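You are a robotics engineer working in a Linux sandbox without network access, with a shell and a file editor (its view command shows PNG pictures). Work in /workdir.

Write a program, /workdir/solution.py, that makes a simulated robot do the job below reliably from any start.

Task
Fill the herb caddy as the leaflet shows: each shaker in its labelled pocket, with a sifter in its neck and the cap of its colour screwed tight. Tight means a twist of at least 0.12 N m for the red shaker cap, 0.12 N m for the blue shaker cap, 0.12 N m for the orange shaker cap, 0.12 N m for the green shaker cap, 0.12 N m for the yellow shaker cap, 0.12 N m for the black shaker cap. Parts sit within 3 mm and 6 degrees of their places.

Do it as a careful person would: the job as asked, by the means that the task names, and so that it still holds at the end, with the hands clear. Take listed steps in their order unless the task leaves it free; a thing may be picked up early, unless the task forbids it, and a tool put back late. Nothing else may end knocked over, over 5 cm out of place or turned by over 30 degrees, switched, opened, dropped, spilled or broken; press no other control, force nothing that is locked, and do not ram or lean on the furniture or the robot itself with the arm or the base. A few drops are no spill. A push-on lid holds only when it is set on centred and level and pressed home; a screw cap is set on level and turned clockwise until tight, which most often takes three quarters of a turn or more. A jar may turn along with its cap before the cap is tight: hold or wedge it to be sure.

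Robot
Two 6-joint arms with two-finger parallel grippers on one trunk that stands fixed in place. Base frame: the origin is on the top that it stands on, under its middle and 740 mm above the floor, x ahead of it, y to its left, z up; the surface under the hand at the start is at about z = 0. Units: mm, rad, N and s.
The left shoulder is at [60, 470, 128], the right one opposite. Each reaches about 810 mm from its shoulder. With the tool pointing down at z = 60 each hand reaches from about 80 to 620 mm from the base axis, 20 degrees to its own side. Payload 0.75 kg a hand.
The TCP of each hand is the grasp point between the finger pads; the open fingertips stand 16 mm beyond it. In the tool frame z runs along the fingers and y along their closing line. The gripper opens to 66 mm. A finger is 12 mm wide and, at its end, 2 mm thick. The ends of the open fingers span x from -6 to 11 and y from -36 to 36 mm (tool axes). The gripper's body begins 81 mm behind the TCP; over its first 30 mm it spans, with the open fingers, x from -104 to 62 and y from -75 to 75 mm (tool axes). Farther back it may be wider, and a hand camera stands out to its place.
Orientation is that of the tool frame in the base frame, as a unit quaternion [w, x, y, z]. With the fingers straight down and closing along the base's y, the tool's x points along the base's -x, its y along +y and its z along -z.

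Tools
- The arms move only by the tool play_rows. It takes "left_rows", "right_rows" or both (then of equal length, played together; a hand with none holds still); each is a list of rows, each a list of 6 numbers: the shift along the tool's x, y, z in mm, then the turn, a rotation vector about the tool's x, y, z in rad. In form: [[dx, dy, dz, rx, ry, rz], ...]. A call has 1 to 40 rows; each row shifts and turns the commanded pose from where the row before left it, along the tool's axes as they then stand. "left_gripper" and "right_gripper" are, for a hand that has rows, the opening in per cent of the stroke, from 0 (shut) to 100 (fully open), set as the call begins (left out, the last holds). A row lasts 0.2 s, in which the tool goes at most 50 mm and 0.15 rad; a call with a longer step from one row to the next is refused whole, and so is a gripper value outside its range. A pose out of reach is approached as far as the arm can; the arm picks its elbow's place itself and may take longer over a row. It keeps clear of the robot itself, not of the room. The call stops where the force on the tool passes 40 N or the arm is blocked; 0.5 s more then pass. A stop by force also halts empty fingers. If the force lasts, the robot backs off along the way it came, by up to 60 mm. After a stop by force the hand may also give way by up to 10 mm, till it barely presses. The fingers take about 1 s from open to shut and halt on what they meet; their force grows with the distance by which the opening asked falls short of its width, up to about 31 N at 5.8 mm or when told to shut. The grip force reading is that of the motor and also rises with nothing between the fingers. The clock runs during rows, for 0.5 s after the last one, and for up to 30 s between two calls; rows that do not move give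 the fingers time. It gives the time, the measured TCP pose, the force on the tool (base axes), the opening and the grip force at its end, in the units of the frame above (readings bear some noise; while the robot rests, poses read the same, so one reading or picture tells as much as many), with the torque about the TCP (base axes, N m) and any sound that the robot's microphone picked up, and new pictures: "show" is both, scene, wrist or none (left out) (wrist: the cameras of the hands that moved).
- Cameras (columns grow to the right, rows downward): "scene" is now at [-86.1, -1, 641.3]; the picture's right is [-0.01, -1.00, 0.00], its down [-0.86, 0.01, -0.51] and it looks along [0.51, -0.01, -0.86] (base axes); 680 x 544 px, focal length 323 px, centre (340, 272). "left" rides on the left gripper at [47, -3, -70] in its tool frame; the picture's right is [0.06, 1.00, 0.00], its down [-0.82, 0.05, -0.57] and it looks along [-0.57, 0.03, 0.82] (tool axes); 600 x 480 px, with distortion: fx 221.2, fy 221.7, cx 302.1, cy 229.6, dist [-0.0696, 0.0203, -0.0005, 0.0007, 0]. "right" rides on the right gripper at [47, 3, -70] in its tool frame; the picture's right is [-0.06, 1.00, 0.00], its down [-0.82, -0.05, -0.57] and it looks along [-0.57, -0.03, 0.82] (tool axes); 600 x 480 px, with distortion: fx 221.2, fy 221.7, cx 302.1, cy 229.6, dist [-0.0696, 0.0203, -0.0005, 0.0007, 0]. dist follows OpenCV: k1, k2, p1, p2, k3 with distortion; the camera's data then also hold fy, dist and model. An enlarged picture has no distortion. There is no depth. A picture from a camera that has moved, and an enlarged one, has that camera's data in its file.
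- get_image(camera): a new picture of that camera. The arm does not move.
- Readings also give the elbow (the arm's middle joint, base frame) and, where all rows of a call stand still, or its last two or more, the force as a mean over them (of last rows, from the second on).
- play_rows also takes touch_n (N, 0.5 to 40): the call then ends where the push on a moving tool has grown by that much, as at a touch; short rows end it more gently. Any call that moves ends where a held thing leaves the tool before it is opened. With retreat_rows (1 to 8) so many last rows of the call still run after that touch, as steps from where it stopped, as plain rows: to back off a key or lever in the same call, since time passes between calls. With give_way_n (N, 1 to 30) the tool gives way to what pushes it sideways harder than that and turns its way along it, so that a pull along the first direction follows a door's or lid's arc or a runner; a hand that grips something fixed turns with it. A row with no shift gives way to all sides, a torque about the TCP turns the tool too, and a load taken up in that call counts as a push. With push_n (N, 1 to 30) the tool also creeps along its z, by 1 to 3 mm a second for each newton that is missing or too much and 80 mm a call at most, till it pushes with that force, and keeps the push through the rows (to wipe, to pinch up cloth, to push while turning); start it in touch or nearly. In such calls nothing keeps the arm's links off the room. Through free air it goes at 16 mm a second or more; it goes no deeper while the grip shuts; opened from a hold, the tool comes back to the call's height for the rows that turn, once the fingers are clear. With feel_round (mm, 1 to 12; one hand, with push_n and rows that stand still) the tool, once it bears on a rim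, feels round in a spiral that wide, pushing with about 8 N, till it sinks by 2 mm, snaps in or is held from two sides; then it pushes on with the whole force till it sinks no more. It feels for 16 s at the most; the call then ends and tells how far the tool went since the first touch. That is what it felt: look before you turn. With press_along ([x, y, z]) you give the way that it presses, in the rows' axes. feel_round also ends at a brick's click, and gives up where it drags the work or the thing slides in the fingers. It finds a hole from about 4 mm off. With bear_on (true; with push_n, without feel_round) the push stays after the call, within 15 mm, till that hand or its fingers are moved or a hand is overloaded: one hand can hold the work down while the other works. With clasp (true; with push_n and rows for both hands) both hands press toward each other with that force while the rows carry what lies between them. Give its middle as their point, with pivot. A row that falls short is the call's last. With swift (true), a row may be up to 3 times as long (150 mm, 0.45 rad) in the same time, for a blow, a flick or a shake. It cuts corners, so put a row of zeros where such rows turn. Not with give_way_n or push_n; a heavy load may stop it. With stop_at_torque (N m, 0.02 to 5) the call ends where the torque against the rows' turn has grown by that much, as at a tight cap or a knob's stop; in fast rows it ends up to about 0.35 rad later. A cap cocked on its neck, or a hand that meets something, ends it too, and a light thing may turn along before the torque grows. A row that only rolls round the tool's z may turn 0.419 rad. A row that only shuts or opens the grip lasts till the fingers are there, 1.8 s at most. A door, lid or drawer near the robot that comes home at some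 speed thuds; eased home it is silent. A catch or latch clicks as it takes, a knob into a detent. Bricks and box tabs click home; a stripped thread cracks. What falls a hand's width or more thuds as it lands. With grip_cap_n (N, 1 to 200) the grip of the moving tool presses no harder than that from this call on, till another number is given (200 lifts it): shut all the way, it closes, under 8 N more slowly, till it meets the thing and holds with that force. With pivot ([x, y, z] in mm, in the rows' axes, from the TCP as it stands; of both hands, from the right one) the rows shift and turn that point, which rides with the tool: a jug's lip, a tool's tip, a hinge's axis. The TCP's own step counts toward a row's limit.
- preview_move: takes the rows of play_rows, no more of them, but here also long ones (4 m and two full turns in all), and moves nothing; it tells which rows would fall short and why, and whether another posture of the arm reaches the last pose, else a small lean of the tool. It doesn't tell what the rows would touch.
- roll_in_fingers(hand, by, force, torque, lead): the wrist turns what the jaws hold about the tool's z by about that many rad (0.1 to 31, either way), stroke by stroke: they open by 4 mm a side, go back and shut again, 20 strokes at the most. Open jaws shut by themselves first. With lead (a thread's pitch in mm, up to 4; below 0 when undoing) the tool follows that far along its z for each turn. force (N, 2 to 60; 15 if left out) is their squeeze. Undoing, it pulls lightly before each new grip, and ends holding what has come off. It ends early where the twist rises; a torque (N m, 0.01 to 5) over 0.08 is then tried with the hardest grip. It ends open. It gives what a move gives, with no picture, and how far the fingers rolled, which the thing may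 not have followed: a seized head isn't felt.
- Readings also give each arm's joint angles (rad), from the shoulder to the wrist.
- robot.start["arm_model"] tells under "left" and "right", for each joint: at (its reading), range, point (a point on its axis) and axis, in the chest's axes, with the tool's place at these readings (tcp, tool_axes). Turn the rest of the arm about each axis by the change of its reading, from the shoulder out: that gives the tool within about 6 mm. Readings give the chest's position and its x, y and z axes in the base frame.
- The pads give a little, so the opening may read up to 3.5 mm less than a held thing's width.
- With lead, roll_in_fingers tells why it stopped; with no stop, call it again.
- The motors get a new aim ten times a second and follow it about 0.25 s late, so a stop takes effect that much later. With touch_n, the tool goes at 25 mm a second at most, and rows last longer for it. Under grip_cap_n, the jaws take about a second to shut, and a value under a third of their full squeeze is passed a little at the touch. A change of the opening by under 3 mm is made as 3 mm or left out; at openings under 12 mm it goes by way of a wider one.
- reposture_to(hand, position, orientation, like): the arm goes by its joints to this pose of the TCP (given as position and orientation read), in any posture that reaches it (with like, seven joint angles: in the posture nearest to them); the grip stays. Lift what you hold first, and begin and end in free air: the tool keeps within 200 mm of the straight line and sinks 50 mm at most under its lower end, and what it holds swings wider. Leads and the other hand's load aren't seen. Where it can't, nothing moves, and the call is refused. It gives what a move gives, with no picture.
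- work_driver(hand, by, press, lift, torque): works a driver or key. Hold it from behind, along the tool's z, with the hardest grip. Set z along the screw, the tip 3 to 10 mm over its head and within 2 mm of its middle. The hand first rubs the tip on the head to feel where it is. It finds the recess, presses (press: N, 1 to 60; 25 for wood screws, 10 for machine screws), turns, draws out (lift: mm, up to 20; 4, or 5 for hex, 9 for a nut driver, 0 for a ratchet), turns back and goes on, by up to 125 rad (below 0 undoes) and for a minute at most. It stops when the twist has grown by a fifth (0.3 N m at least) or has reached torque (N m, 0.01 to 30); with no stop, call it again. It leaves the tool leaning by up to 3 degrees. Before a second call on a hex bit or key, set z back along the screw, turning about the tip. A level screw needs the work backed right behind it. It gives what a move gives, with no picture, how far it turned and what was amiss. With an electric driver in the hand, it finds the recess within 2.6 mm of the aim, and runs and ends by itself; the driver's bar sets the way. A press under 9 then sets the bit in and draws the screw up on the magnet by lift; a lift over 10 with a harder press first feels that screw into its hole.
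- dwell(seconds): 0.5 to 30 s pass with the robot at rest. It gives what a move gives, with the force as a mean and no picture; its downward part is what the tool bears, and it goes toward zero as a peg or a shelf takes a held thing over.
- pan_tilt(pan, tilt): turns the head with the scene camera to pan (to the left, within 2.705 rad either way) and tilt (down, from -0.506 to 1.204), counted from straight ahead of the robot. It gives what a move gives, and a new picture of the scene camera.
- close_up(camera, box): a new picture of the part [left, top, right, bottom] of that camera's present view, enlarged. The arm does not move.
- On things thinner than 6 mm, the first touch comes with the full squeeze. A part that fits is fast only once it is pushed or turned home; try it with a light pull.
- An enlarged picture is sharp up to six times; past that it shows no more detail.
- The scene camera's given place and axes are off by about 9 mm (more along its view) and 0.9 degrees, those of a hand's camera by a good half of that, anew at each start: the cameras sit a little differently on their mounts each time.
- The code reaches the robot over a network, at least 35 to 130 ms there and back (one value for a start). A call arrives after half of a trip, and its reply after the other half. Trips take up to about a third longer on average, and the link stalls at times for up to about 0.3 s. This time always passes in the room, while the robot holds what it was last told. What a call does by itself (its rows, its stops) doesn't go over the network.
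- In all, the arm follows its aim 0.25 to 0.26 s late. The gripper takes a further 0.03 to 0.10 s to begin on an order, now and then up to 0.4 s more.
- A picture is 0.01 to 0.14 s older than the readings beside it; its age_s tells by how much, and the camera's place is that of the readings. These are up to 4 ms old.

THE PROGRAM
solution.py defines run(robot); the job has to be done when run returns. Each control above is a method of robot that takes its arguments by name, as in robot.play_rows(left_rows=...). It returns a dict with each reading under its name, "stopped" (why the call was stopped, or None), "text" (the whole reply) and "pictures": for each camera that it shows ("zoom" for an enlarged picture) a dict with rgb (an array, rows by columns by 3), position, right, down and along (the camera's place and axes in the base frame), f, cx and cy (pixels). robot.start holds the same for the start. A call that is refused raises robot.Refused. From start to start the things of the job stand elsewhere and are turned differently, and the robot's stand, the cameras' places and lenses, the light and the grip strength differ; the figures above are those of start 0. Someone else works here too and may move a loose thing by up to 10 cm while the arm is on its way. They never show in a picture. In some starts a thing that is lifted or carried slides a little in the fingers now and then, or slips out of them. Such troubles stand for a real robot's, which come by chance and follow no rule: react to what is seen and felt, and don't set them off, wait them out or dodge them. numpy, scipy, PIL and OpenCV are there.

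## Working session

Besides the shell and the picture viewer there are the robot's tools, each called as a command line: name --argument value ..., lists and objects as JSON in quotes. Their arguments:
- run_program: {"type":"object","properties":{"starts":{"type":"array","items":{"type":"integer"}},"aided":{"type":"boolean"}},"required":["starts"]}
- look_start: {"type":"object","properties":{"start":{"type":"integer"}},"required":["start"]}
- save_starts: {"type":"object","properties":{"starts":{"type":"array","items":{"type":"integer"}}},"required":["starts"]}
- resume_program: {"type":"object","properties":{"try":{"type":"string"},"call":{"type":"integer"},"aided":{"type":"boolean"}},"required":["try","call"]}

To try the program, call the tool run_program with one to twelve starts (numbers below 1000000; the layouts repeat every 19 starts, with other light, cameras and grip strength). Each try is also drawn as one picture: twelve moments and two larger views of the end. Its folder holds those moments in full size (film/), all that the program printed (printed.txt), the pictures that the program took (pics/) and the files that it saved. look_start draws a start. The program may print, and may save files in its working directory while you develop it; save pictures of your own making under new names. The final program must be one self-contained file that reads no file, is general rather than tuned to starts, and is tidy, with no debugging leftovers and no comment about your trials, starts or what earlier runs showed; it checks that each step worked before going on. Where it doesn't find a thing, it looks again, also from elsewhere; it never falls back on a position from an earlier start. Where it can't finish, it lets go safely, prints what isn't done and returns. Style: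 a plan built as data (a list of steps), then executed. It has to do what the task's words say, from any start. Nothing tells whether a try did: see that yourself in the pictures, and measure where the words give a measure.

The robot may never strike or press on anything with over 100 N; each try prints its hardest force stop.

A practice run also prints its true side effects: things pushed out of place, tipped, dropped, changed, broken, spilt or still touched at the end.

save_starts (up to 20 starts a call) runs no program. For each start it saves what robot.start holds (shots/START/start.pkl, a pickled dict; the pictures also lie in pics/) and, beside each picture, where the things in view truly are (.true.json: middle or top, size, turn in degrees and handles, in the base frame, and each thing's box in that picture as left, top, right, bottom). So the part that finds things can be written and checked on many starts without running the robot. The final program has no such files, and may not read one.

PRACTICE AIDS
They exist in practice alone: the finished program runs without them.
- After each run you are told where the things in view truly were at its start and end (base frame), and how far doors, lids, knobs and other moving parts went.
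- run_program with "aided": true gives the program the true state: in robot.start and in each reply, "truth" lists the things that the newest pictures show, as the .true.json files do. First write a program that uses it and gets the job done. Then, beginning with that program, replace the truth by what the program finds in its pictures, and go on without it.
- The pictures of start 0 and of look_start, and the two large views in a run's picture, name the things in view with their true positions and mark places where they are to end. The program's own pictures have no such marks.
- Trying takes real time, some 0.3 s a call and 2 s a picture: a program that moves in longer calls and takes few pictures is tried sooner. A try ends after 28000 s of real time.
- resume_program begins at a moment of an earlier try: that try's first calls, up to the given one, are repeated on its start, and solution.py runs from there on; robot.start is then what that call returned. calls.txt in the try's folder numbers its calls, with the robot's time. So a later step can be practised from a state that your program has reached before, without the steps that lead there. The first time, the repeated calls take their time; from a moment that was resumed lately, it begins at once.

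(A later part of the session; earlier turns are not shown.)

```bash
cd /workdir && cat src/p3_arm.py
```

```text
# ------------------------------------------------------------------ the arms

JOINTS = [0, 1, 3, 4, 5, 6]
DEAD_BAND = np.array([2.5, 12.5, 6.0, 3.0, 3.0, 2.5]) / 1000
USUAL_LAG = np.array([0.0, 2.0, -7.0, 0.0, 0.0, 0.0]) / 1000
LAG_PER_MM = np.array([0.0, -0.046, 0.0, 0.0, 0.0, 0.0]) / 1000
SCATTER = np.array([1.5, 3.0, 4.0, 2.0, 3.0, 2.5]) / 1000
STRAIGHT_ELBOW, WRIST_TO_TCP, FULL_REACH, FULL_ROLL = 0.3, 200.0, 590.0, 2.8
STROKE, TIP = 66.0, 16.0
# The noise of a read place over that of a read joint, in mm per rad.
FINENESS = 250.0
# Under this opening the fingers hold a shaker by its neck, and it hangs so much lower than it was taken.
NECK_OPENING, NECK_DROP = 37.8, 19.5
# An upward force that is more than the joints' friction.
BEARING = 15.0
STILL = [0.0] * 6
SIGHT = np.array([-0.25, 0.0, 0.97])
# What an arm's readings may be off by: joint offsets, sag of shoulder and elbow with reach,
# a shift of the arm's foot, and a nudge of the camera on its mount.
ERROR_SIZES = np.array([0.03] * 6 + [0.015] * 2 + [12, 12, 6] + [4] * 3 + [0.008] * 3)


def fingers(opening):
    """Convex pieces that cover both fingers as the hand's camera sees them, in the tool's frame."""
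    pieces = ([(8.5, 0, 16), (8.5, 2.5, 16), (-2, 0, 16), (9, 23, -18), (-42, 14, -52)],
              [(9, 23, -18), (9, 110, -22), (-42, 14, -52), (-29, 13, -67), (9, 110, -67)])
    return [(np.array(piece) + [0, opening / 2, 0]) * [1, side, 1] for piece in pieces for side in (-1, 1)]


def hand(opening):
    """Points on the outside of the fingers and of the gripper's body, in the tool's frame."""
    profile = ((-3, 9, 2.5, 16), (-7, 9, 7, 8), (-12, 9, 12, 0), (-25, 9, 23, -18), (-30, 9, 45, -24))
    half = [(x, opening / 2 + y, z) for back, front, y, z in profile for x in (back, front)]
    half += [(62, 15, -60), (25, 75, -81), (-25, 75, -81), (-70, 30, -81), (-104, 25, -81), (-104, 0, -81)]
    half += [(x, 25, z) for x in (-60, 60) for z in (-125, -170)]
    return np.vstack([np.array(half) * [1, side, 1] for side in (-1, 1)])


def read_pose(reply, side):
    w, x, y, z = reply[side + "_orientation"]
    return pose(Rotation.from_quat([x, y, z, w]).as_matrix(), reply[side + "_position"])


class Chain:
    """An arm's kinematics, both as the motors read them and as they truly are."""

    def __init__(self, start, side):
        model = {key: np.array(value) for key, value in start["arm_model"][side].items()}
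        chest = pose(np.array(start["chest axes"], float).T, start["chest position"])
        self.zero, self.limits = model["at"][JOINTS], model["range"][JOINTS]
        self.limits[2, 0] = STRAIGHT_ELBOW
        self.points = carried(chest, model["point"][JOINTS])
        self.axes = model["axis"][JOINTS] @ chest[:3, :3].T
        self.axes /= np.linalg.norm(self.axes, axis=1, keepdims=True)
        self.home = chest @ pose(turn(turn_of(model["tool_axes"].T)), model["tcp"])
        self.shoulder = self.points[1]
        self.clockwise = np.sign(self.axes[5] @ self.home[:3, 2])
        self.mount = inverse(read_pose(start, side)) @ camera_pose(start["pictures"][side])
        self.errors = np.zeros(len(ERROR_SIZES))

    def forward(self, joints):
        """The tool's pose as it would be read, and its Jacobian."""
        T, points, axes = np.eye(4), [], []
        for rotation, point, axis in zip(turn(self.axes * (joints - self.zero)[:, None]), self.points, self.axes):
            points.append(carried(T, point))
            axes.append(T[:3, :3] @ axis)
            T = T @ pose(rotation, point - rotation @ point)
        T = T @ self.home
        return T, np.hstack([np.cross(axes, T[:3, 3] - points), axes]).T

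    def backward(self, target, joints):
        """The joints, nearest to the given ones, at which this pose would be read."""
        for _ in range(40):
            T, jacobian = self.forward(joints)
            step = np.linalg.lstsq(jacobian, way_between(T, target), rcond=None)[0]
            joints = np.clip(joints + step * min(1, 0.3 / (np.abs(step).max() + 1e-12)), *self.limits.T)
            if np.abs(step).max() < 1e-5:
                break
        return joints

    def offsets(self, place):
        reach = apart(place, self.shoulder) / 450 - 1
        return self.errors[:6] + reach * np.r_[0, self.errors[6:8], 0, 0, 0]

    def true_pose(self, joints):
        place = self.forward(joints + self.errors[:6])[0][:3, 3] + self.errors[8:11]
        return shifted(self.forward(joints + self.offsets(place))[0], self.errors[8:11])

    def joints_for(self, target, near):
        offsets = self.offsets(target[:3, 3])
        return self.backward(shifted(target, -self.errors[8:11]), near + offsets) - offsets

    def camera(self):
        """The hand camera's pose in the tool's frame."""
        return self.mount @ nudge(self.errors[11:])

    def fit_errors(self, sightings, caddy):
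        """Fits the errors to sightings of the caddy: (joints, its pose for the camera, firmness).

        Returns the worst miss that is left, in standard deviations.
        """
        slack = np.diag([0.25] * 3 + [0.0012] * 3) ** 2
        weights = [np.linalg.cholesky(np.linalg.inv(np.linalg.inv(firmness) + slack)).T for *_, firmness in sightings]

        def misses(scaled):
            self.errors = scaled * ERROR_SIZES
            view = self.camera()
            return np.concatenate([scaled] + [weight @ nudge_of(inverse(caddy) @ self.true_pose(joints) @ view @ seen)
                                              for weight, (joints, seen, _) in zip(weights, sightings)])

        best = least_squares(misses, self.errors / ERROR_SIZES, ftol=1e-4)
        return float(np.abs(misses(best.x)).max())

    def looking_at(self, point, distance, roll, lean=(0, 0)):
        """A tool pose within reach from which the camera sees this point clear of the fingers."""
        azimuth = bearing(np.asarray(point) - self.shoulder)
        for outward in np.arange(lean[0], 0.9, 0.01):
            rotation = turn(azimuth * UP) @ turn([lean[1], -outward, 0]) @ turn(roll * UP) @ DOWN
            target = pose(rotation, point - rotation @ (self.mount[:3, 3] + distance * SIGHT))
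            if self.stretch(target) <= FULL_REACH - 15:
                return target
        raise Trouble("that place cannot be looked at")

    def radius(self, places):
        return apart(places, self.shoulder + self.errors[8:11])

    def stretch(self, target):
        """How far the wrist is from the shoulder when the tool has this pose."""
        wrist = target[:3, 3] - WRIST_TO_TCP * target[:3, 2]
        return float(np.linalg.norm(wrist - self.shoulder - self.errors[8:11]))

    def within_reach(self, target, point=(0, 0, 0)):
        """The pose itself, or leant outward about a point of the tool as little as it takes to reach it."""
        axis = np.cross(heading(bearing(target[:3, 3] - self.shoulder)), UP)
        for lean in np.arange(0, 0.7, 0.005):
            leant = about(carried(target, point), turn(lean * axis)) @ target
            if self.stretch(leant) <= FULL_REACH:
                return leant
        raise Trouble("that place is out of reach")

    def polar(self, T):
        """A pose as azimuth, radius, height, two tilts and roll: good numbers to interpolate."""
        azimuth = bearing(T[:3, 3] - self.shoulder)
        local = turn(-azimuth * UP) @ T[:3, :3]
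        axis = np.cross(-UP, local[:, 2])
        tilt = axis * tilt_of(T) / max(np.linalg.norm(axis), 1e-9)
        return np.array([azimuth, apart(T[:3, 3], self.shoulder), T[2, 3], *tilt[:2], yaw_of(turn(-tilt) @ local)])

    def from_polar(self, numbers):
        azimuth, radius, z, *tilt, roll = numbers
        return pose(turn(azimuth * UP) @ turn([*tilt, 0]) @ turn(roll * UP) @ DOWN,
                    at_height(self.shoulder + radius * heading(azimuth), z))

    def roll_for(self, place, yaw):
        return wrapped(yaw - bearing(np.asarray(place) - self.shoulder))


class Arm:
    """Moves one hand to true poses, making up for the dead band of each joint."""

    def __init__(self, robot, side):
        self.robot, self.side = robot, side
        self.mirror = np.array([1, 1 if side == "left" else -1, 1])
        self.chain = Chain(robot.start, side)
        self.take(robot.start)
        self.aim = self.joints.copy()
        self.lag = USUAL_LAG.copy()
        self.lost = True
        self.held = None
        self.drops = []
        self.gains = np.ones(3)
        self.lens = View(robot.start["pictures"][side], np.eye(4), self.gains)

    def take(self, reply):
        """Keeps a reply's readings; the TCP's place, which is read more finely, refines the joints."""
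        joints = np.array(reply[self.side + "_joint angles"])[JOINTS]
        T, jacobian = self.chain.forward(joints)
        slope, miss = jacobian[:3], reply[self.side + "_position"] - T[:3, 3]
        self.joints = joints + slope.T @ np.linalg.solve(slope @ slope.T + FINENESS ** 2 * np.eye(3), miss)
        self.opening = reply[self.side + "_opening"]
        self.twist = -float(self.tool[:3, 2] @ reply[self.side + "_moment"])
        self.reply = reply
        return reply

    @property
    def tool(self):
        return self.chain.true_pose(self.joints)

    @property
    def wrist(self):
        """How far the wrist is rolled clockwise."""
        return self.chain.clockwise * self.joints[5]

    @property
    def bears(self):
        """Whether the hand is felt to press down on something."""
        return bool(self.reply["stopped"]) or self.reply[self.side + "_wrist_force"][2] > BEARING

    @property
    def load(self):
        """Points that span the held thing, in the tool's frame."""
        return carried(self.held.pose, body_of(self.held.kind))

    def look(self, points=None):
        """A picture of the hand's camera with the fingers masked; given points, a close-up of them."""
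        if points is None:
            picture = self.robot.get_image(camera=self.side)["pictures"][self.side]
            gains = balance_of(picture["rgb"])
            self.gains = self.gains if gains is None else gains
        else:
            self.lens.camera = self.tool @ self.chain.camera()
            picture = self.robot.close_up(camera=self.side, box=self.lens.box_round(points))["pictures"]["zoom"]
        view = View(picture, self.tool @ self.chain.camera(), self.gains)
        return view.without(carried(self.tool, piece) for piece in fingers(self.opening))

    def rows(self, rows, opening=None, **options):
        """Plays rows with this hand."""
        options[self.side + "_rows"] = [[float(value) for value in row] for row in rows]
        if opening is not None:
            options[self.side + "_gripper"] = float(np.clip(100 * opening / STROKE, 0, 100))
        return self.mind_load(self.robot.play_rows(**options))

    def mind_load(self, reply):
        """Takes a reply, and feels whether the held thing has slid down or is lost."""
        before = self.opening
        self.take(reply)
        if self.held and self.opening < KINDS[self.held.kind].width - 12:
            self.held = None
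            self.drops.append(self.tool[:3, 3])
            self.let_feel(reply)
            raise Trouble("the part has slipped from the fingers")
        if self.held and self.held.kind == "shaker" and self.opening < NECK_OPENING <= before:
            self.held = self.held._replace(pose=self.held.pose @ pose(None, -NECK_DROP * UP))
            self.let_feel(reply)
            raise Trouble("the shaker has slid down in the fingers")
        return reply

    def grip(self, opening):
        self.rows([STILL], opening)

    def relax(self):
        """Stops pressing on whatever the tool touches."""
        if self.lost:
            self.regain_aim()
        else:
            self.command([self.aim_for(self.joints)])

    def aim_for(self, joints):
        """The commanded joints under which the arm rests at these."""
        return joints + self.lag + LAG_PER_MM * self.chain.radius(self.chain.forward(joints)[0][:3, 3])

    def roll(self, angle, step, pitch=0.0, **options):
        """Rolls the tool clockwise, by at most `step` a row, following a thread of this pitch."""
        count, ahead = max(int(np.ceil(abs(angle) / step)), 1), pitch * angle / (2 * np.pi)
        aim = self.aim + np.r_[np.zeros(5), self.chain.clockwise * angle]
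        self.aim = self.chain.backward(self.chain.forward(aim)[0] @ pose(None, ahead * UP), aim)
        if self.rows([[0, 0, ahead / count, 0, 0, angle / count]] * count + [STILL], **options)["stopped"]:
            self.let_feel(self.reply)

    def let_feel(self, reply):
        """Takes the reply of a call in which the robot chose its own aim."""
        self.take(reply)
        self.aim, self.lost = self.aim_for(self.joints), True
        return reply

    def regain_aim(self):
        """Sets the commanded pose anew, since it drifts over many rows and the robot changes it at a stop."""
        aim = self.aim_for(self.joints)
        T = self.chain.forward(aim)[0]
        x, y, z, w = Rotation.from_matrix(T[:3, :3]).as_quat()
        self.lost = False
        with suppress(self.robot.Refused):
            self.mind_load(self.robot.reposture_to(hand=self.side, position=T[:3, 3].tolist(),
                                                   orientation=[w, x, y, z], like=np.insert(aim, 2, 0).tolist()))
            self.aim = aim

    def command(self, aims, opening=None):
        """Leads the commanded joints through these aims; False if the robot stopped on the way."""
        rows = []
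        for aim in aims:
            count = 1
            while True:
                poses = [self.chain.forward(joints)[0] for joints in np.linspace(self.aim, aim, count + 1)]
                steps = np.array([nudge_of(inverse(a) @ b) for a, b in zip(poses, poses[1:])])
                if (np.linalg.norm(steps.reshape(-1, 2, 3), axis=2) < [49, 0.148]).all():
                    break
                count += 1
            rows.extend(steps)
            self.aim = aim
        rows.append(STILL)
        for first in range(0, len(rows), 40):
            if self.rows(rows[first:first + 40], opening)["stopped"]:
                break
        if self.reply["stopped"] or np.abs(self.aim - self.joints).max() > 0.25:
            self.let_feel(self.reply)
            return False
        return True

    def follow(self, path, opening=None, free=True):
        """Goes through joint values, each joint led by its lag and, while it moves, by its dead band."""
        if self.lost:
            self.regain_aim()
        aims, last, way = [], self.joints, np.zeros(6)
        for joints in path:
            moves = np.abs(joints - last) > 0.0008
            way = np.where(moves, np.sign(joints - last), way)
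            last = np.where(moves, joints, last)
            aims.append(self.aim_for(last) + way * DEAD_BAND)
        done = self.command(aims, opening)
        if done and free:
            self.lag += np.clip(0.25 * (last - self.joints), -0.005, 0.005)
            self.lag = np.clip(self.lag, USUAL_LAG - 0.014, USUAL_LAG + 0.014)
        return done

    def path_through(self, targets, speed):
        """Joint values, one a row, for an eased move round the shoulder through these poses."""
        chain = self.chain
        keys = np.array([chain.polar(T) for T in [self.tool, *targets]])
        change = np.abs(np.diff(keys, axis=0))
        length = np.maximum(np.linalg.norm(change[:, :3] * [keys[:, 1].max(), 1, 1], axis=1) / speed,
                            (change[:, 0] + np.linalg.norm(change[:, 3:], axis=1)) / 0.14)
        path, joints = [], self.joints
        for first, last, rows in zip(keys, keys[1:], length):
            count = int(np.ceil(1.3 * rows + 1e-6))
            shares = np.arange(1, count + 1) / count
            for share in shares - 0.045 * np.sin(2 * np.pi * shares):
                joints = chain.joints_for(chain.within_reach(chain.from_polar(first + share * (last - first))), joints)
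                path.append(joints)
        return path

    def move(self, *targets, speed=45.0, opening=None, free=True):
        """Goes through these poses, at `speed` mm a row at most."""
        if not self.follow(self.path_through(targets, speed), opening, free) and free:
            raise Trouble(f"the {self.side} arm was stopped: {self.reply['stopped']}")

    def travel(self, target, height, opening=None):
        """Goes to a pose by way of a safe height."""
        here = self.tool
        over = [raised(T, height) for T in (here, target) if T[2, 3] < height - 3]
        near = apart(here[:3, 3], target[:3, 3]) < 12 and abs(wrapped(yaw_of(here) - yaw_of(target))) < 0.3
        if not near:
            self.regain_aim()
        self.move(*([] if near else over), target, opening=opening)

    def hinged(self, joints, rise):
        """These joints, with the shoulder alone turned so that the tool rises by some mm."""
        return joints + np.eye(6)[1] * rise / self.chain.forward(joints)[1][2, 1]

    def over(self, target, rise):
        """The pose from which a dip of this depth leads to the target."""
        return self.chain.true_pose(self.hinged(self.chain.joints_for(target, self.joints), rise))

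    def dip(self, depth):
        """Lowers the tool by the shoulder alone: with the other joints at rest it keeps its line best."""
        self.follow([self.hinged(self.joints, -depth * share) for share in (0.5, 1)], free=False)

    def settle(self, target, point=(0, 0, 0), level=0.8, upright=1.5, tries=8):
        """Small moves of few joints, till a point of the tool is at its place in the target pose or is held up."""
        weights = 1 / np.array([level, level, upright, 0.02, 0.02, 0.025])
        target = self.chain.within_reach(target, point)
        for done in range(tries):
            tool = self.tool
            miss = weights * way_between(tool @ pose(None, point), target @ pose(None, point))
            worst = max(np.hypot(*miss[:2]), np.hypot(*miss[3:5]), *np.abs(miss[[2, 5]]))
            if worst < 1 + 0.1 * done or self.bears and miss[2] < 0:
                return
            jacobian = self.chain.forward(self.joints)[1]
            jacobian[:3] += np.cross(jacobian[3:].T, tool[:3, :3] @ np.asarray(point, float)).T
            self.follow([self.joints + surest_step(jacobian * weights[:, None], miss)])


def surest_step(jacobian, miss):
    """The joint step that mends a miss best, given that each joint that moves stops a little off."""
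    best, least = None, np.inf
    for count in range(1, 64):
        used = np.array([count >> i & 1 for i in range(6)], bool)
        step = np.zeros(6)
        step[used] = np.linalg.lstsq(jacobian[:, used], miss, rcond=None)[0]
        cost = np.sum((jacobian @ step - miss) ** 2) + np.sum((jacobian * used * SCATTER) ** 2)
        if cost < least:
            best, least = step, cost
    return best
```

```bash
cd /workdir && grep -n "caddy_home" src/*.py; cat src/p5_work.py; cat dev/build.sh; cat dev/z6.py; cat dev/sub.py
```

```text
src/p4_bench.py:76:        self.caddy_home = None
src/p4_bench.py:202:            self.caddy_home = seen[:3, 3]
src/p6_job.py:45:        astray = apart(self.caddy[:3, 3] + shifts, self.caddy_home)
# ------------------------------------------------------------------ handling

# How an upright thing is taken: the TCP's height over its foot, its axis along the tool's x, and the
# open gap.  A fallen one is pinched at the height of its waist, which then lies this deep in the tool.
Grasp = namedtuple("Grasp", "height ahead opening waist depth")
GRASPS = {"shaker": Grasp(58.0, 3.0, 60.0, 48.0, 6.0), "sifter": Grasp(23.5, 3.0, 47.0, 10.0, 12.0),
          "cap": Grasp(21.0, 0.0, 56.0, 12.0, 8.0)}
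# How near to its shoulder's axis, and how far from it, an upright hand can pick.
FOOT_ROOM, PICKING_REACH = 150.0, 566.0
# How far the tool leans about its closing line to turn a thing: camera down, and camera up.
SWING = (-0.87, 0.70)


def leaning(yaw, lean):
    """The axes of a tool whose wrist is leant from the vertical towards its heading."""
    return turn(yaw * UP) @ turn([0, lean, 0]) @ DOWN


def pinch_of(thing, yaw, lean=0.0):
    """The tool pose that takes a fallen thing, with the fingertips just clear of what it lies on."""
    grasp, axes = GRASPS[thing.kind], leaning(yaw, lean)
    tool = pose(axes, carried(thing.pose, grasp.waist * UP) - axes @ [3, 0, grasp.depth])
    tips = carried(tool, [(x, 0, TIP) for x in (-4, 10)])
    return shifted(tool, max(bottom_of(thing.kind, thing.pose) + 1.5 - tips[:, 2].min(), 0) * UP)


def grasp_of(arm, thing, yaw):
    """The tool pose, of this heading, that takes a thing; the wrist leans away from the arm's foot and the mast."""
    place, grasp, own = place_of(thing), GRASPS[thing.kind], yaw - yaw_of(thing.pose)
    lean = 0.3 * ramp(FOOT_ROOM + 22 - arm.chain.radius(place), 0, 45) * np.cos(arm.chain.roll_for(place, yaw))
    lean += 0.42 * ramp(MAST_RADIUS + 77 - apart(place, MAST), 0, 40) * np.cos(yaw - bearing(place))
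    if slant_of(thing.pose) > LEANING:
        return pinch_of(thing, yaw, lean)
    upright = thing.pose @ pointing_down(grasp.ahead * heading(own) + grasp.height * UP, own)
    return upright @ about(np.array([grasp.ahead, 0, TIP - 4]), turn([0, lean, 0]))


def yaws_for(kind, T):
    """The headings from which a thing of this kind and pose can be held."""
    if slant_of(T) > LEANING and tilt_of(T) > 0.2:
        return bearing(T[:3, 2]) + np.array([0, np.pi])
    return yaw_of(T) + np.arange(0, 2 * np.pi - 0.01, np.pi / 2 if kind == "shaker" else np.pi / 12)


def squared(kind, seat):
    """How a thing sits in the tool once the pads have centred it and turned it to lie flat between them."""
    axes = turn([0, -pitch_of(seat), 0]) @ DOWN
    twist = yaw_of(pose(axes.T) @ seat)
    twist -= wrapped(twist, np.pi / 2) if kind == "shaker" else 0
    waist = GRASPS[kind].waist * UP
    return pose(axes @ turn(twist * UP), carried(seat, waist) * [1, 0, 1] - axes @ waist)


def unevenness(view, thing, yaw):
    """How strong the edges are where the fingertips would come down: a tray's rim shows so."""
    across, along = heading(yaw + np.pi / 2), heading(yaw)
    spots = grid([*range(-32, -21, 2), *range(22, 33, 2)], range(-12, 9, 2))
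    middle = at_height(place_of(thing), bottom_of(thing.kind, thing.pose) + 9)
    points = middle + spots[..., :1] * across + spots[..., 1:] * along
    grey = np.log(view.sample(view.pixels(points)).mean(-1) + 10)
    change = [np.abs(np.diff(part, axis=axis))[np.delete(seen, 0, axis) & np.delete(seen, -1, axis)]
              for part, seen in zip(np.split(grey, 2), np.split(view.shows(points), 2)) for axis in (0, 1)]
    return float(np.mean(np.append(ramp(np.concatenate(change), 0.06, 0.2), 0.1)))


class Hands(Bench):
    """Takes things up and puts them down."""

    def merit(self, arm, tool, opening, place):
        """How good a tool pose is to work in: clear of things and of the arm's own foot, and easy on the wrist."""
        roll = abs(arm.chain.roll_for(place, yaw_of(tool)))
        points = carried(tool, hand(opening))
        ahead = max(points[:, 0].max() - 500, 0)
        cramped = max(FOOT_ROOM + 35 * min(roll, 1) - arm.chain.radius(place), 0)
        cramped += max(MAST_RADIUS + 10 - apart(points, MAST).min(), 0)
        balked = sum(apart(tool[:3, 3], other[:3, 3]) < 15 and abs(wrapped(yaw_of(tool) - yaw_of(other))) < 0.4
                     for other in self.balked)
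        return (min(self.clearance(points, place), 12) - roll - 100 * (roll > FULL_ROLL)
                - 3 * cramped - 0.1 * ahead - 70 * balked)

    def best_yaw(self, arm, thing, view=None):
        def merit(yaw):
            rough = unevenness(view, thing, yaw) if view and thing.kind != "shaker" else 0
            return self.merit(arm, grasp_of(arm, thing, yaw), GRASPS[thing.kind].opening, place_of(thing)) - 60 * rough

        return max(yaws_for(thing.kind, thing.pose), key=merit)

    def shut_on(self, arm, thing, tool):
        """Shuts the fingers on a thing at this tool pose; gives the thing as it then sits in the tool."""
        self.balked.append(tool)
        arm.move(tool, speed=12)
        if arm.tool[2, 3] < tool[2, 3] + 7:
            arm.settle(tool, level=1.5, upright=0.8 if thing.kind == "sifter" else 1.5)
        if arm.tool[2, 3] > tool[2, 3] + (1 if arm.bears else 7):
            raise Trouble(f"something is in the way to the {thing.kind}")
        seat = squared(thing.kind, inverse(arm.tool) @ thing.pose)
        arm.grip(0)
        if not fingers_on(arm, thing.kind):
            raise Trouble(f"the fingers did not close on the {thing.kind}")
        self.balked.pop()
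        return thing._replace(pose=seat)

    def close_on(self, arm, thing, yaw):
        """Takes a last close look at a thing from just above it, goes down and shuts the fingers."""
        tool = grasp_of(arm, thing, yaw)
        top = carried(inverse(tool) @ thing.pose, body_of(thing.kind))[:, 2].min()
        self.balked.append(tool)
        arm.travel(tool @ pose(None, (top - TIP - 8) * UP), SAFE_HEIGHT, GRASPS[thing.kind].opening)
        thing = self.sight(arm, thing, 8, doubt_of(thing))
        if thing is None:
            raise Trouble("the part has gone from under the hand")
        self.balked.pop()
        if thing.kind == "shaker" or slant_of(thing.pose) > LEANING:
            yaw = min(yaws_for(thing.kind, thing.pose), key=lambda other: abs(wrapped(other - yaw)))
        tool = grasp_of(arm, thing, yaw)
        miss = carried(inverse(tool), arm.tool[:3, 3])
        if np.hypot(*miss[:2]) > 2.5:
            arm.settle(tool @ pose(None, miss[2] * UP), level=1.5, upright=2.5, tries=3)
        return self.shut_on(arm, thing, tool)

    def approach(self, arm, thing):
        """Takes the open hand to where it would come down on a thing from."""
        tool = grasp_of(arm, thing, self.best_yaw(self.use(arm), thing))
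        back = max(SAFE_HEIGHT - tool[2, 3], 60) / -tool[2, 2]
        arm.travel(tool @ pose(None, -back * UP), SAFE_HEIGHT, GRASPS[thing.kind].opening)

    def pick(self, arm, thing):
        self.approach(arm, thing)
        self.forget(thing)
        thing, view = self.examine(arm, thing)
        if thing is None:
            raise Trouble("the part is not where it was")
        yaw = self.best_yaw(arm, thing, view)
        if thing.kind != "shaker" and tilt_of(thing.pose) > 0.9 and self.wedged(arm, thing, yaw):
            self.work_free(arm, thing)
            raise Trouble(f"the {thing.kind} had to be taken out of a gap first")
        if not self.lift(arm, self.close_on(arm, thing, yaw)):
            self.let_go(arm)
            self.lift(arm, self.close_on(arm, thing, yaw))

    def lift(self, arm, gripped):
        """Lifts a gripped thing a little and looks at it; False if it has slid and stayed behind."""
        arm.held = gripped
        try:
            arm.move(arm.tool @ pose(None, -15 * UP), speed=12)
            arm.regain_aim()
        except Trouble:
            self.let_go(arm)
            raise
        self.check_held(arm)
        slide = place_of(arm.held)[2] - place_of(gripped)[2]
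        if slide < 4:
            arm.held = gripped
        return slide < 9

    def wedged(self, arm, thing, yaw):
        """Whether the fingers have no room on both sides of a thing, or have failed there before."""
        tool, place = grasp_of(arm, thing, yaw), place_of(thing)
        return (self.clearance(carried(tool, hand(KINDS[thing.kind].width + 4)), place) < 0
                or any(apart(tool[:3, 3], other[:3, 3]) < 15 for other in self.balked))

    def work_free(self, arm, thing):
        """Takes a disc that stands on its edge by its two faces, and leaves it on the open table."""
        place, (_, thickness, width, _) = place_of(thing), KINDS[thing.kind]
        tool = max((pointing_down(place + 12 * UP, bearing(thing.pose[:3, 2]) + side * np.pi / 2) for side in (-1, 1)),
                   key=lambda tool: self.merit(arm, tool, thickness + 22, place))
        arm.travel(shifted(tool, 35 * UP), SAFE_HEIGHT, thickness + 22)
        arm.move(tool, speed=10)
        arm.grip(0)
        if arm.opening < thickness / 2:
            raise Trouble(f"the fingers did not close on the {thing.kind}")
        places, room = self.free_places([arm])
        free = at_height(places[room.argmax()], width / 2 + arm.tool[2, 3] - place[2])
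        target = pointing_down(free, bearing(free - arm.chain.shoulder))
        arm.travel(shifted(target, 20 * UP), SAFE_HEIGHT + 10)
        arm.move(target, speed=5, free=False)
        arm.drops.append(free)
        self.let_go(arm)

    def search(self):
        """Seeks the missing parts with the hands' cameras: where one was lost, in the caddy, all over the table."""
        lookouts = [(arm, at_height(place, 0)) for arm in self.arms for place in arm.drops[-1:]]
        lookouts += [(self.nearer_arm(self.caddy[:3, 3]), self.caddy[:3, 3])]
        lookouts += [(arm, at_height(place, 0) * arm.mirror) for arm in self.arms for place in LOOKOUTS]
        self.follow_hints()
        for arm, place in lookouts:
            if self.missing():
                self.use(arm).travel(arm.chain.looking_at(place, 300, self.search_rolls[0]), 180)
                view = arm.look(place + 140 * heading(np.arange(8) * np.pi / 4))
                floors = [2.0] + [POCKET_FLOOR, CADDY_TOP, POCKET_FLOOR + NECK] * int(self.caddy_gap(place) < 40)
                self.gather([(view, place[:2] - 130, place[:2] + 130, floor) for floor in floors], LYING, FALLEN)
                self.follow_hints()
        if self.missing():
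            self.search_rolls.rotate(-1)
            self.mistaken = []

    def follow_hints(self):
        """Takes a close look at each place where a missing part may be."""
        while self.hints:
            hint = self.hints.pop(0)
            if self.is_new(hint, self.mistaken):
                self.mistaken.append(hint)
                arm = self.nearer_arm(place_of(hint))
                self.approach(arm, hint)
                thing = self.examine(arm, hint)[0]
                if thing and self.is_new(thing):
                    self.mistaken.pop()
                    self.note(thing)

    def holding(self, arm, place, yaw, above=0.0):
        """The tool pose, of about this heading, in which the held thing stands at a pose or above it."""
        twist = yaw - yaw_of(place @ inverse(arm.held.pose))
        if arm.held.kind == "shaker":
            twist -= wrapped(twist, np.pi / 2)
        tool = place @ standing(above * UP, twist) @ inverse(arm.held.pose)
        return arm.chain.within_reach(tool, arm.held.pose[:3, 3])

    def bring(self, arm, target):
        """Takes the lowest way to a tool pose, so that nothing can fall far, and feels the grip after each leg."""
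        chain, ends, depth = arm.chain, np.array([arm.tool[:3, 3], target[:3, 3]]), arm.load[:, 2].max()
        detours = np.vstack([np.zeros(3), 75 * heading(np.arange(12) * np.pi / 6)])
        routes = []
        for first in ends[0] + detours:
            for last in ends[1] + detours:
                corners = np.array([ends[0], first, last, ends[1]])
                along = np.r_[0, np.cumsum(apart(corners[1:], corners[:-1]))]
                marks = np.linspace(0, along[-1], int(along[-1] / 12) + 2)
                places = np.stack([np.interp(marks, along, part) for part in corners.T], 1)
                radii = chain.radius(places)
                if (places[:, 0].max() < ends[:, 0].max() + 10 and radii.max() < max(PICKING_REACH, *radii[[0, -1]]) + 1
                        and radii.min() > min(200, *radii[[0, -1]]) - 1):
                    routes.append(places)
        if not routes:
            arm.travel(target, SAFE_HEIGHT - TIP + depth)
            return
        heights = np.split(self.headroom(arm, np.vstack(routes)), np.cumsum([len(places) for places in routes])[:-1])
        places, heights = min(zip(routes, heights), key=lambda pair: np.sum((pair[1] - depth + 20) ** 2))
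        heights = np.minimum(heights, SAFE_HEIGHT - TIP + depth)
        heights[-1] = max(heights[-1], target[2, 3])
        steps = np.abs(np.arange(len(places)) - np.arange(len(places))[:, None])
        places[:, 2] = np.max(heights - 14 * np.maximum(steps - 1, 0), 1)
        attitudes = np.linspace(chain.polar(arm.tool)[3:], chain.polar(target)[3:], len(places))
        route = [chain.from_polar(np.r_[chain.polar(pose(DOWN, place))[:3], attitude])
                 for place, attitude in zip(places, attitudes)]
        route = [route[0], *route[1:-1:2], route[-1], target]
        for leg in np.array_split(route, len(route) // 6 + 1):
            arm.move(*leg, speed=35)

    def carry(self, arm, place, above, outward=None):
        """Brings the held thing over a pose, its camera looking `outward` if it can; gives the heading."""
        def merit(yaw):
            facing_out = 0 if outward is None else 3 * np.cos(yaw - bearing(outward))
            return self.merit(arm, self.holding(arm, place, yaw), arm.opening + 10, place[:3, 3]) + facing_out

        yaw = max(yaws_for(arm.held.kind, place), key=merit)
        self.bring(arm, self.holding(arm, place, yaw, above))
        return yaw

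    def let_go(self, arm, by=13):
        """Opens the fingers and draws them straight up."""
        arm.held = None
        if not arm.lost:
            arm.relax()
        arm.grip(min(arm.opening + by, STROKE))
        arm.move(raised(arm.tool, SAFE_HEIGHT), speed=25, free=False)

    def free_places(self, arms):
        """Places on the bare table that these arms reach, and how much room there is round each."""
        places = at_height(grid(np.arange(15, 420, 5), np.arange(-400, 401, 5)).reshape(-1, 2), 0)
        reach = np.array([arm.chain.radius(places) for arm in arms])
        open_table = self.open_table(places)
        room = [self.caddy_gap(places) - 55, open_table - 45, np.full(len(places), 20)]
        room += [apart(places, post.place) - post.radius - (115 if post.top > 120 else 55) for post in self.posts()]
        room = np.min(room, 0) - 0.05 * np.abs(reach.max(0) - 400)
        fit = (open_table > 32) & (reach.max(0) < PICKING_REACH) & (room > -45)
        if not fit.any():
            raise Trouble("there is no free place on the table")
        return places[fit], room[fit]

    def touch_down(self, arm, tool):
        """Lowers the held thing from above a tool pose in which it rests on the table; gives it as it lies."""
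        arm.move(shifted(tool, 4 * UP), speed=8, free=False)
        if arm.tool[2, 3] < tool[2, 3] + 10:
            arm.move(shifted(tool, -3 * UP), speed=3, free=False)
        thing = arm.held._replace(pose=arm.tool @ arm.held.pose)
        if arm.tool[2, 3] > tool[2, 3] + 6:
            self.bumps.append(Post(place_of(thing), 10, TRAY_RIM))
            raise Trouble("the table is not free there")
        return thing._replace(pose=shifted(thing.pose, -bottom_of(thing.kind, thing.pose) * UP))

    def set_down(self, arm, arms):
        """Stands the held thing on the table, if it can where all these arms reach it."""
        if abs(pitch_of(self.use(arm).held.pose)) > LEANING:
            thing = self.stand_up(arm)
        else:
            places, room = self.free_places(arms)
            place = standing(places[room.argmax()])
            yaw = self.carry(arm, place, 22)
            self.check_held(arm)
            thing = self.touch_down(arm, self.holding(arm, place, yaw))
        self.loose.append(thing._replace(pose=on_table(thing.pose)))
        self.let_go(arm)
        return self.loose[-1]

    def turning_place(self, arm):
        """A free place, and a heading square to the arm, at which the hand has room to lean both ways."""
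        swung = np.vstack([carried(pose(leaning(0, lean), 20 * UP), hand(STROKE)) for lean in (*SWING, 0)]
                          + [at_height(grid((-45, 0, 45), (-22, 22)).reshape(-1, 2), 0)])
        places = self.free_places([arm])[0]
        places = places[(places[:, :2] % 15 == 0).all(1) & (np.abs(arm.chain.radius(places) - 370) < 140)]
        choices = [(place, bearing(place - arm.chain.shoulder) + side * np.pi / 2)
                   for place in places for side in (-1, 1)]
        if not choices:
            raise Trouble("there is no room to turn a thing over")
        sweeps = np.array([carried(standing(*choice), swung) for choice in choices])
        room = np.minimum(np.maximum(self.open_table(sweeps), sweeps[..., 2] - TRAY_RIM + 15).min(1), 25)
        room += [min(self.clearance(sweep, None), 40) for sweep in sweeps]
        return choices[np.argmax(room - 0.02 * apart(sweeps.mean(1), arm.tool[:3, 3]))]

    def stand_up(self, arm):
        """Stands up a thing held askew: lays it down, leans the hand and grips it anew, as often as need be."""
        place, yaw = self.turning_place(arm)
        kind = arm.held.kind

        def resting_tool(lean, above=0.0):
            return resting(kind, leaning(yaw, lean) @ arm.held.pose[:3, :3], place, above) @ inverse(arm.held.pose)

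        self.bring(arm, resting_tool(0, 20))
        gripped = 0.0
        for _ in range(4):
            self.check_held(arm)
            pitch = wrapped(pitch_of(arm.held.pose) - 0.3) + 0.3
            quarters = min(range(-2, 3), key=lambda count: (
                max(abs(pitch - count * np.pi / 2 - np.mean(SWING)), 1.0), abs(count)))
            lean = pitch - quarters * np.pi / 2
            arm.move(*[resting_tool(step, 14) for step in np.linspace(gripped, lean, 5)], speed=15)
            thing = self.touch_down(arm, resting_tool(lean))
            if quarters == 0:
                return thing
            arm.held, gripped = None, SWING[quarters < 0]
            arm.relax()
            arm.grip(arm.opening + 7)
            swing = [pinch_of(thing, yaw, step) for step in np.linspace(lean, gripped, 5)]
            arm.move(*[shifted(tool, 3 * UP) for tool in swing], speed=15, free=False)
            arm.held = self.shut_on(arm, thing, swing[-1])
            arm.move(shifted(arm.tool, 14 * UP), speed=10)
        raise Trouble(f"the {kind} cannot be stood up")
#!/bin/bash
cd /workdir
python3 - "$@" <<'P'
import sys,glob
parts=[open(f).read().strip('\n') for f in sorted(glob.glob('src/p*.py'))]
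if len(sys.argv)>1: parts+=[open('dev/head.py').read()]+[open(f).read() for f in sys.argv[1:]]
open('solution.py','w').write('\n\n\n'.join(parts)+'\n')
P
python3 -m py_compile solution.py && wc -l solution.py
def run(robot):
    reply=robot.start; robot=begin(robot); job,first=load_state(robot,'/workdir/runs/062_start310/state_19.pkl')
    arm=job.arms[1]; arm.let_feel({**reply,'stopped':None})
    def rel():
        p=ROBOT.get_image(camera='left'); T={t['name']:t for t in p['truth']}
        j,c=T['salt shaker']['yaw'],T['blue shaker cap']['yaw']
        return 'jar %.0f rel %.0f'%((j-T['bamboo herb caddy']['yaw']+180)%360-180,(c-j+180)%360-180)
    for i in range(15): arm.roll(.025,.025)
    print('tight',arm.wrist,arm.twist)
    job.ease_back(arm); print(rel())
    for k in range(4):
        arm.roll(.08,.025); print(job.nip_up(arm),arm.twist); arm.roll(.012*k,.025); print(arm.twist)
        job.ease_back(arm); print(rel())
    job.let_go(arm,STROKE)
def sub(p,*prs):
    p='/workdir/'+p; s=open(p).read()
    for a,b in zip(prs[::2],prs[1::2]):
        assert a in s,a
        s=s.replace(a,b)
    open(p,'w').write(s)
def between(p,a,b,new):
    p='/workdir/'+p; s=open(p).read(); i=s.index(a); j=s.index(b,i) if b else len(s)
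    open(p,'w').write(s[:i]+new+s[j:])
```

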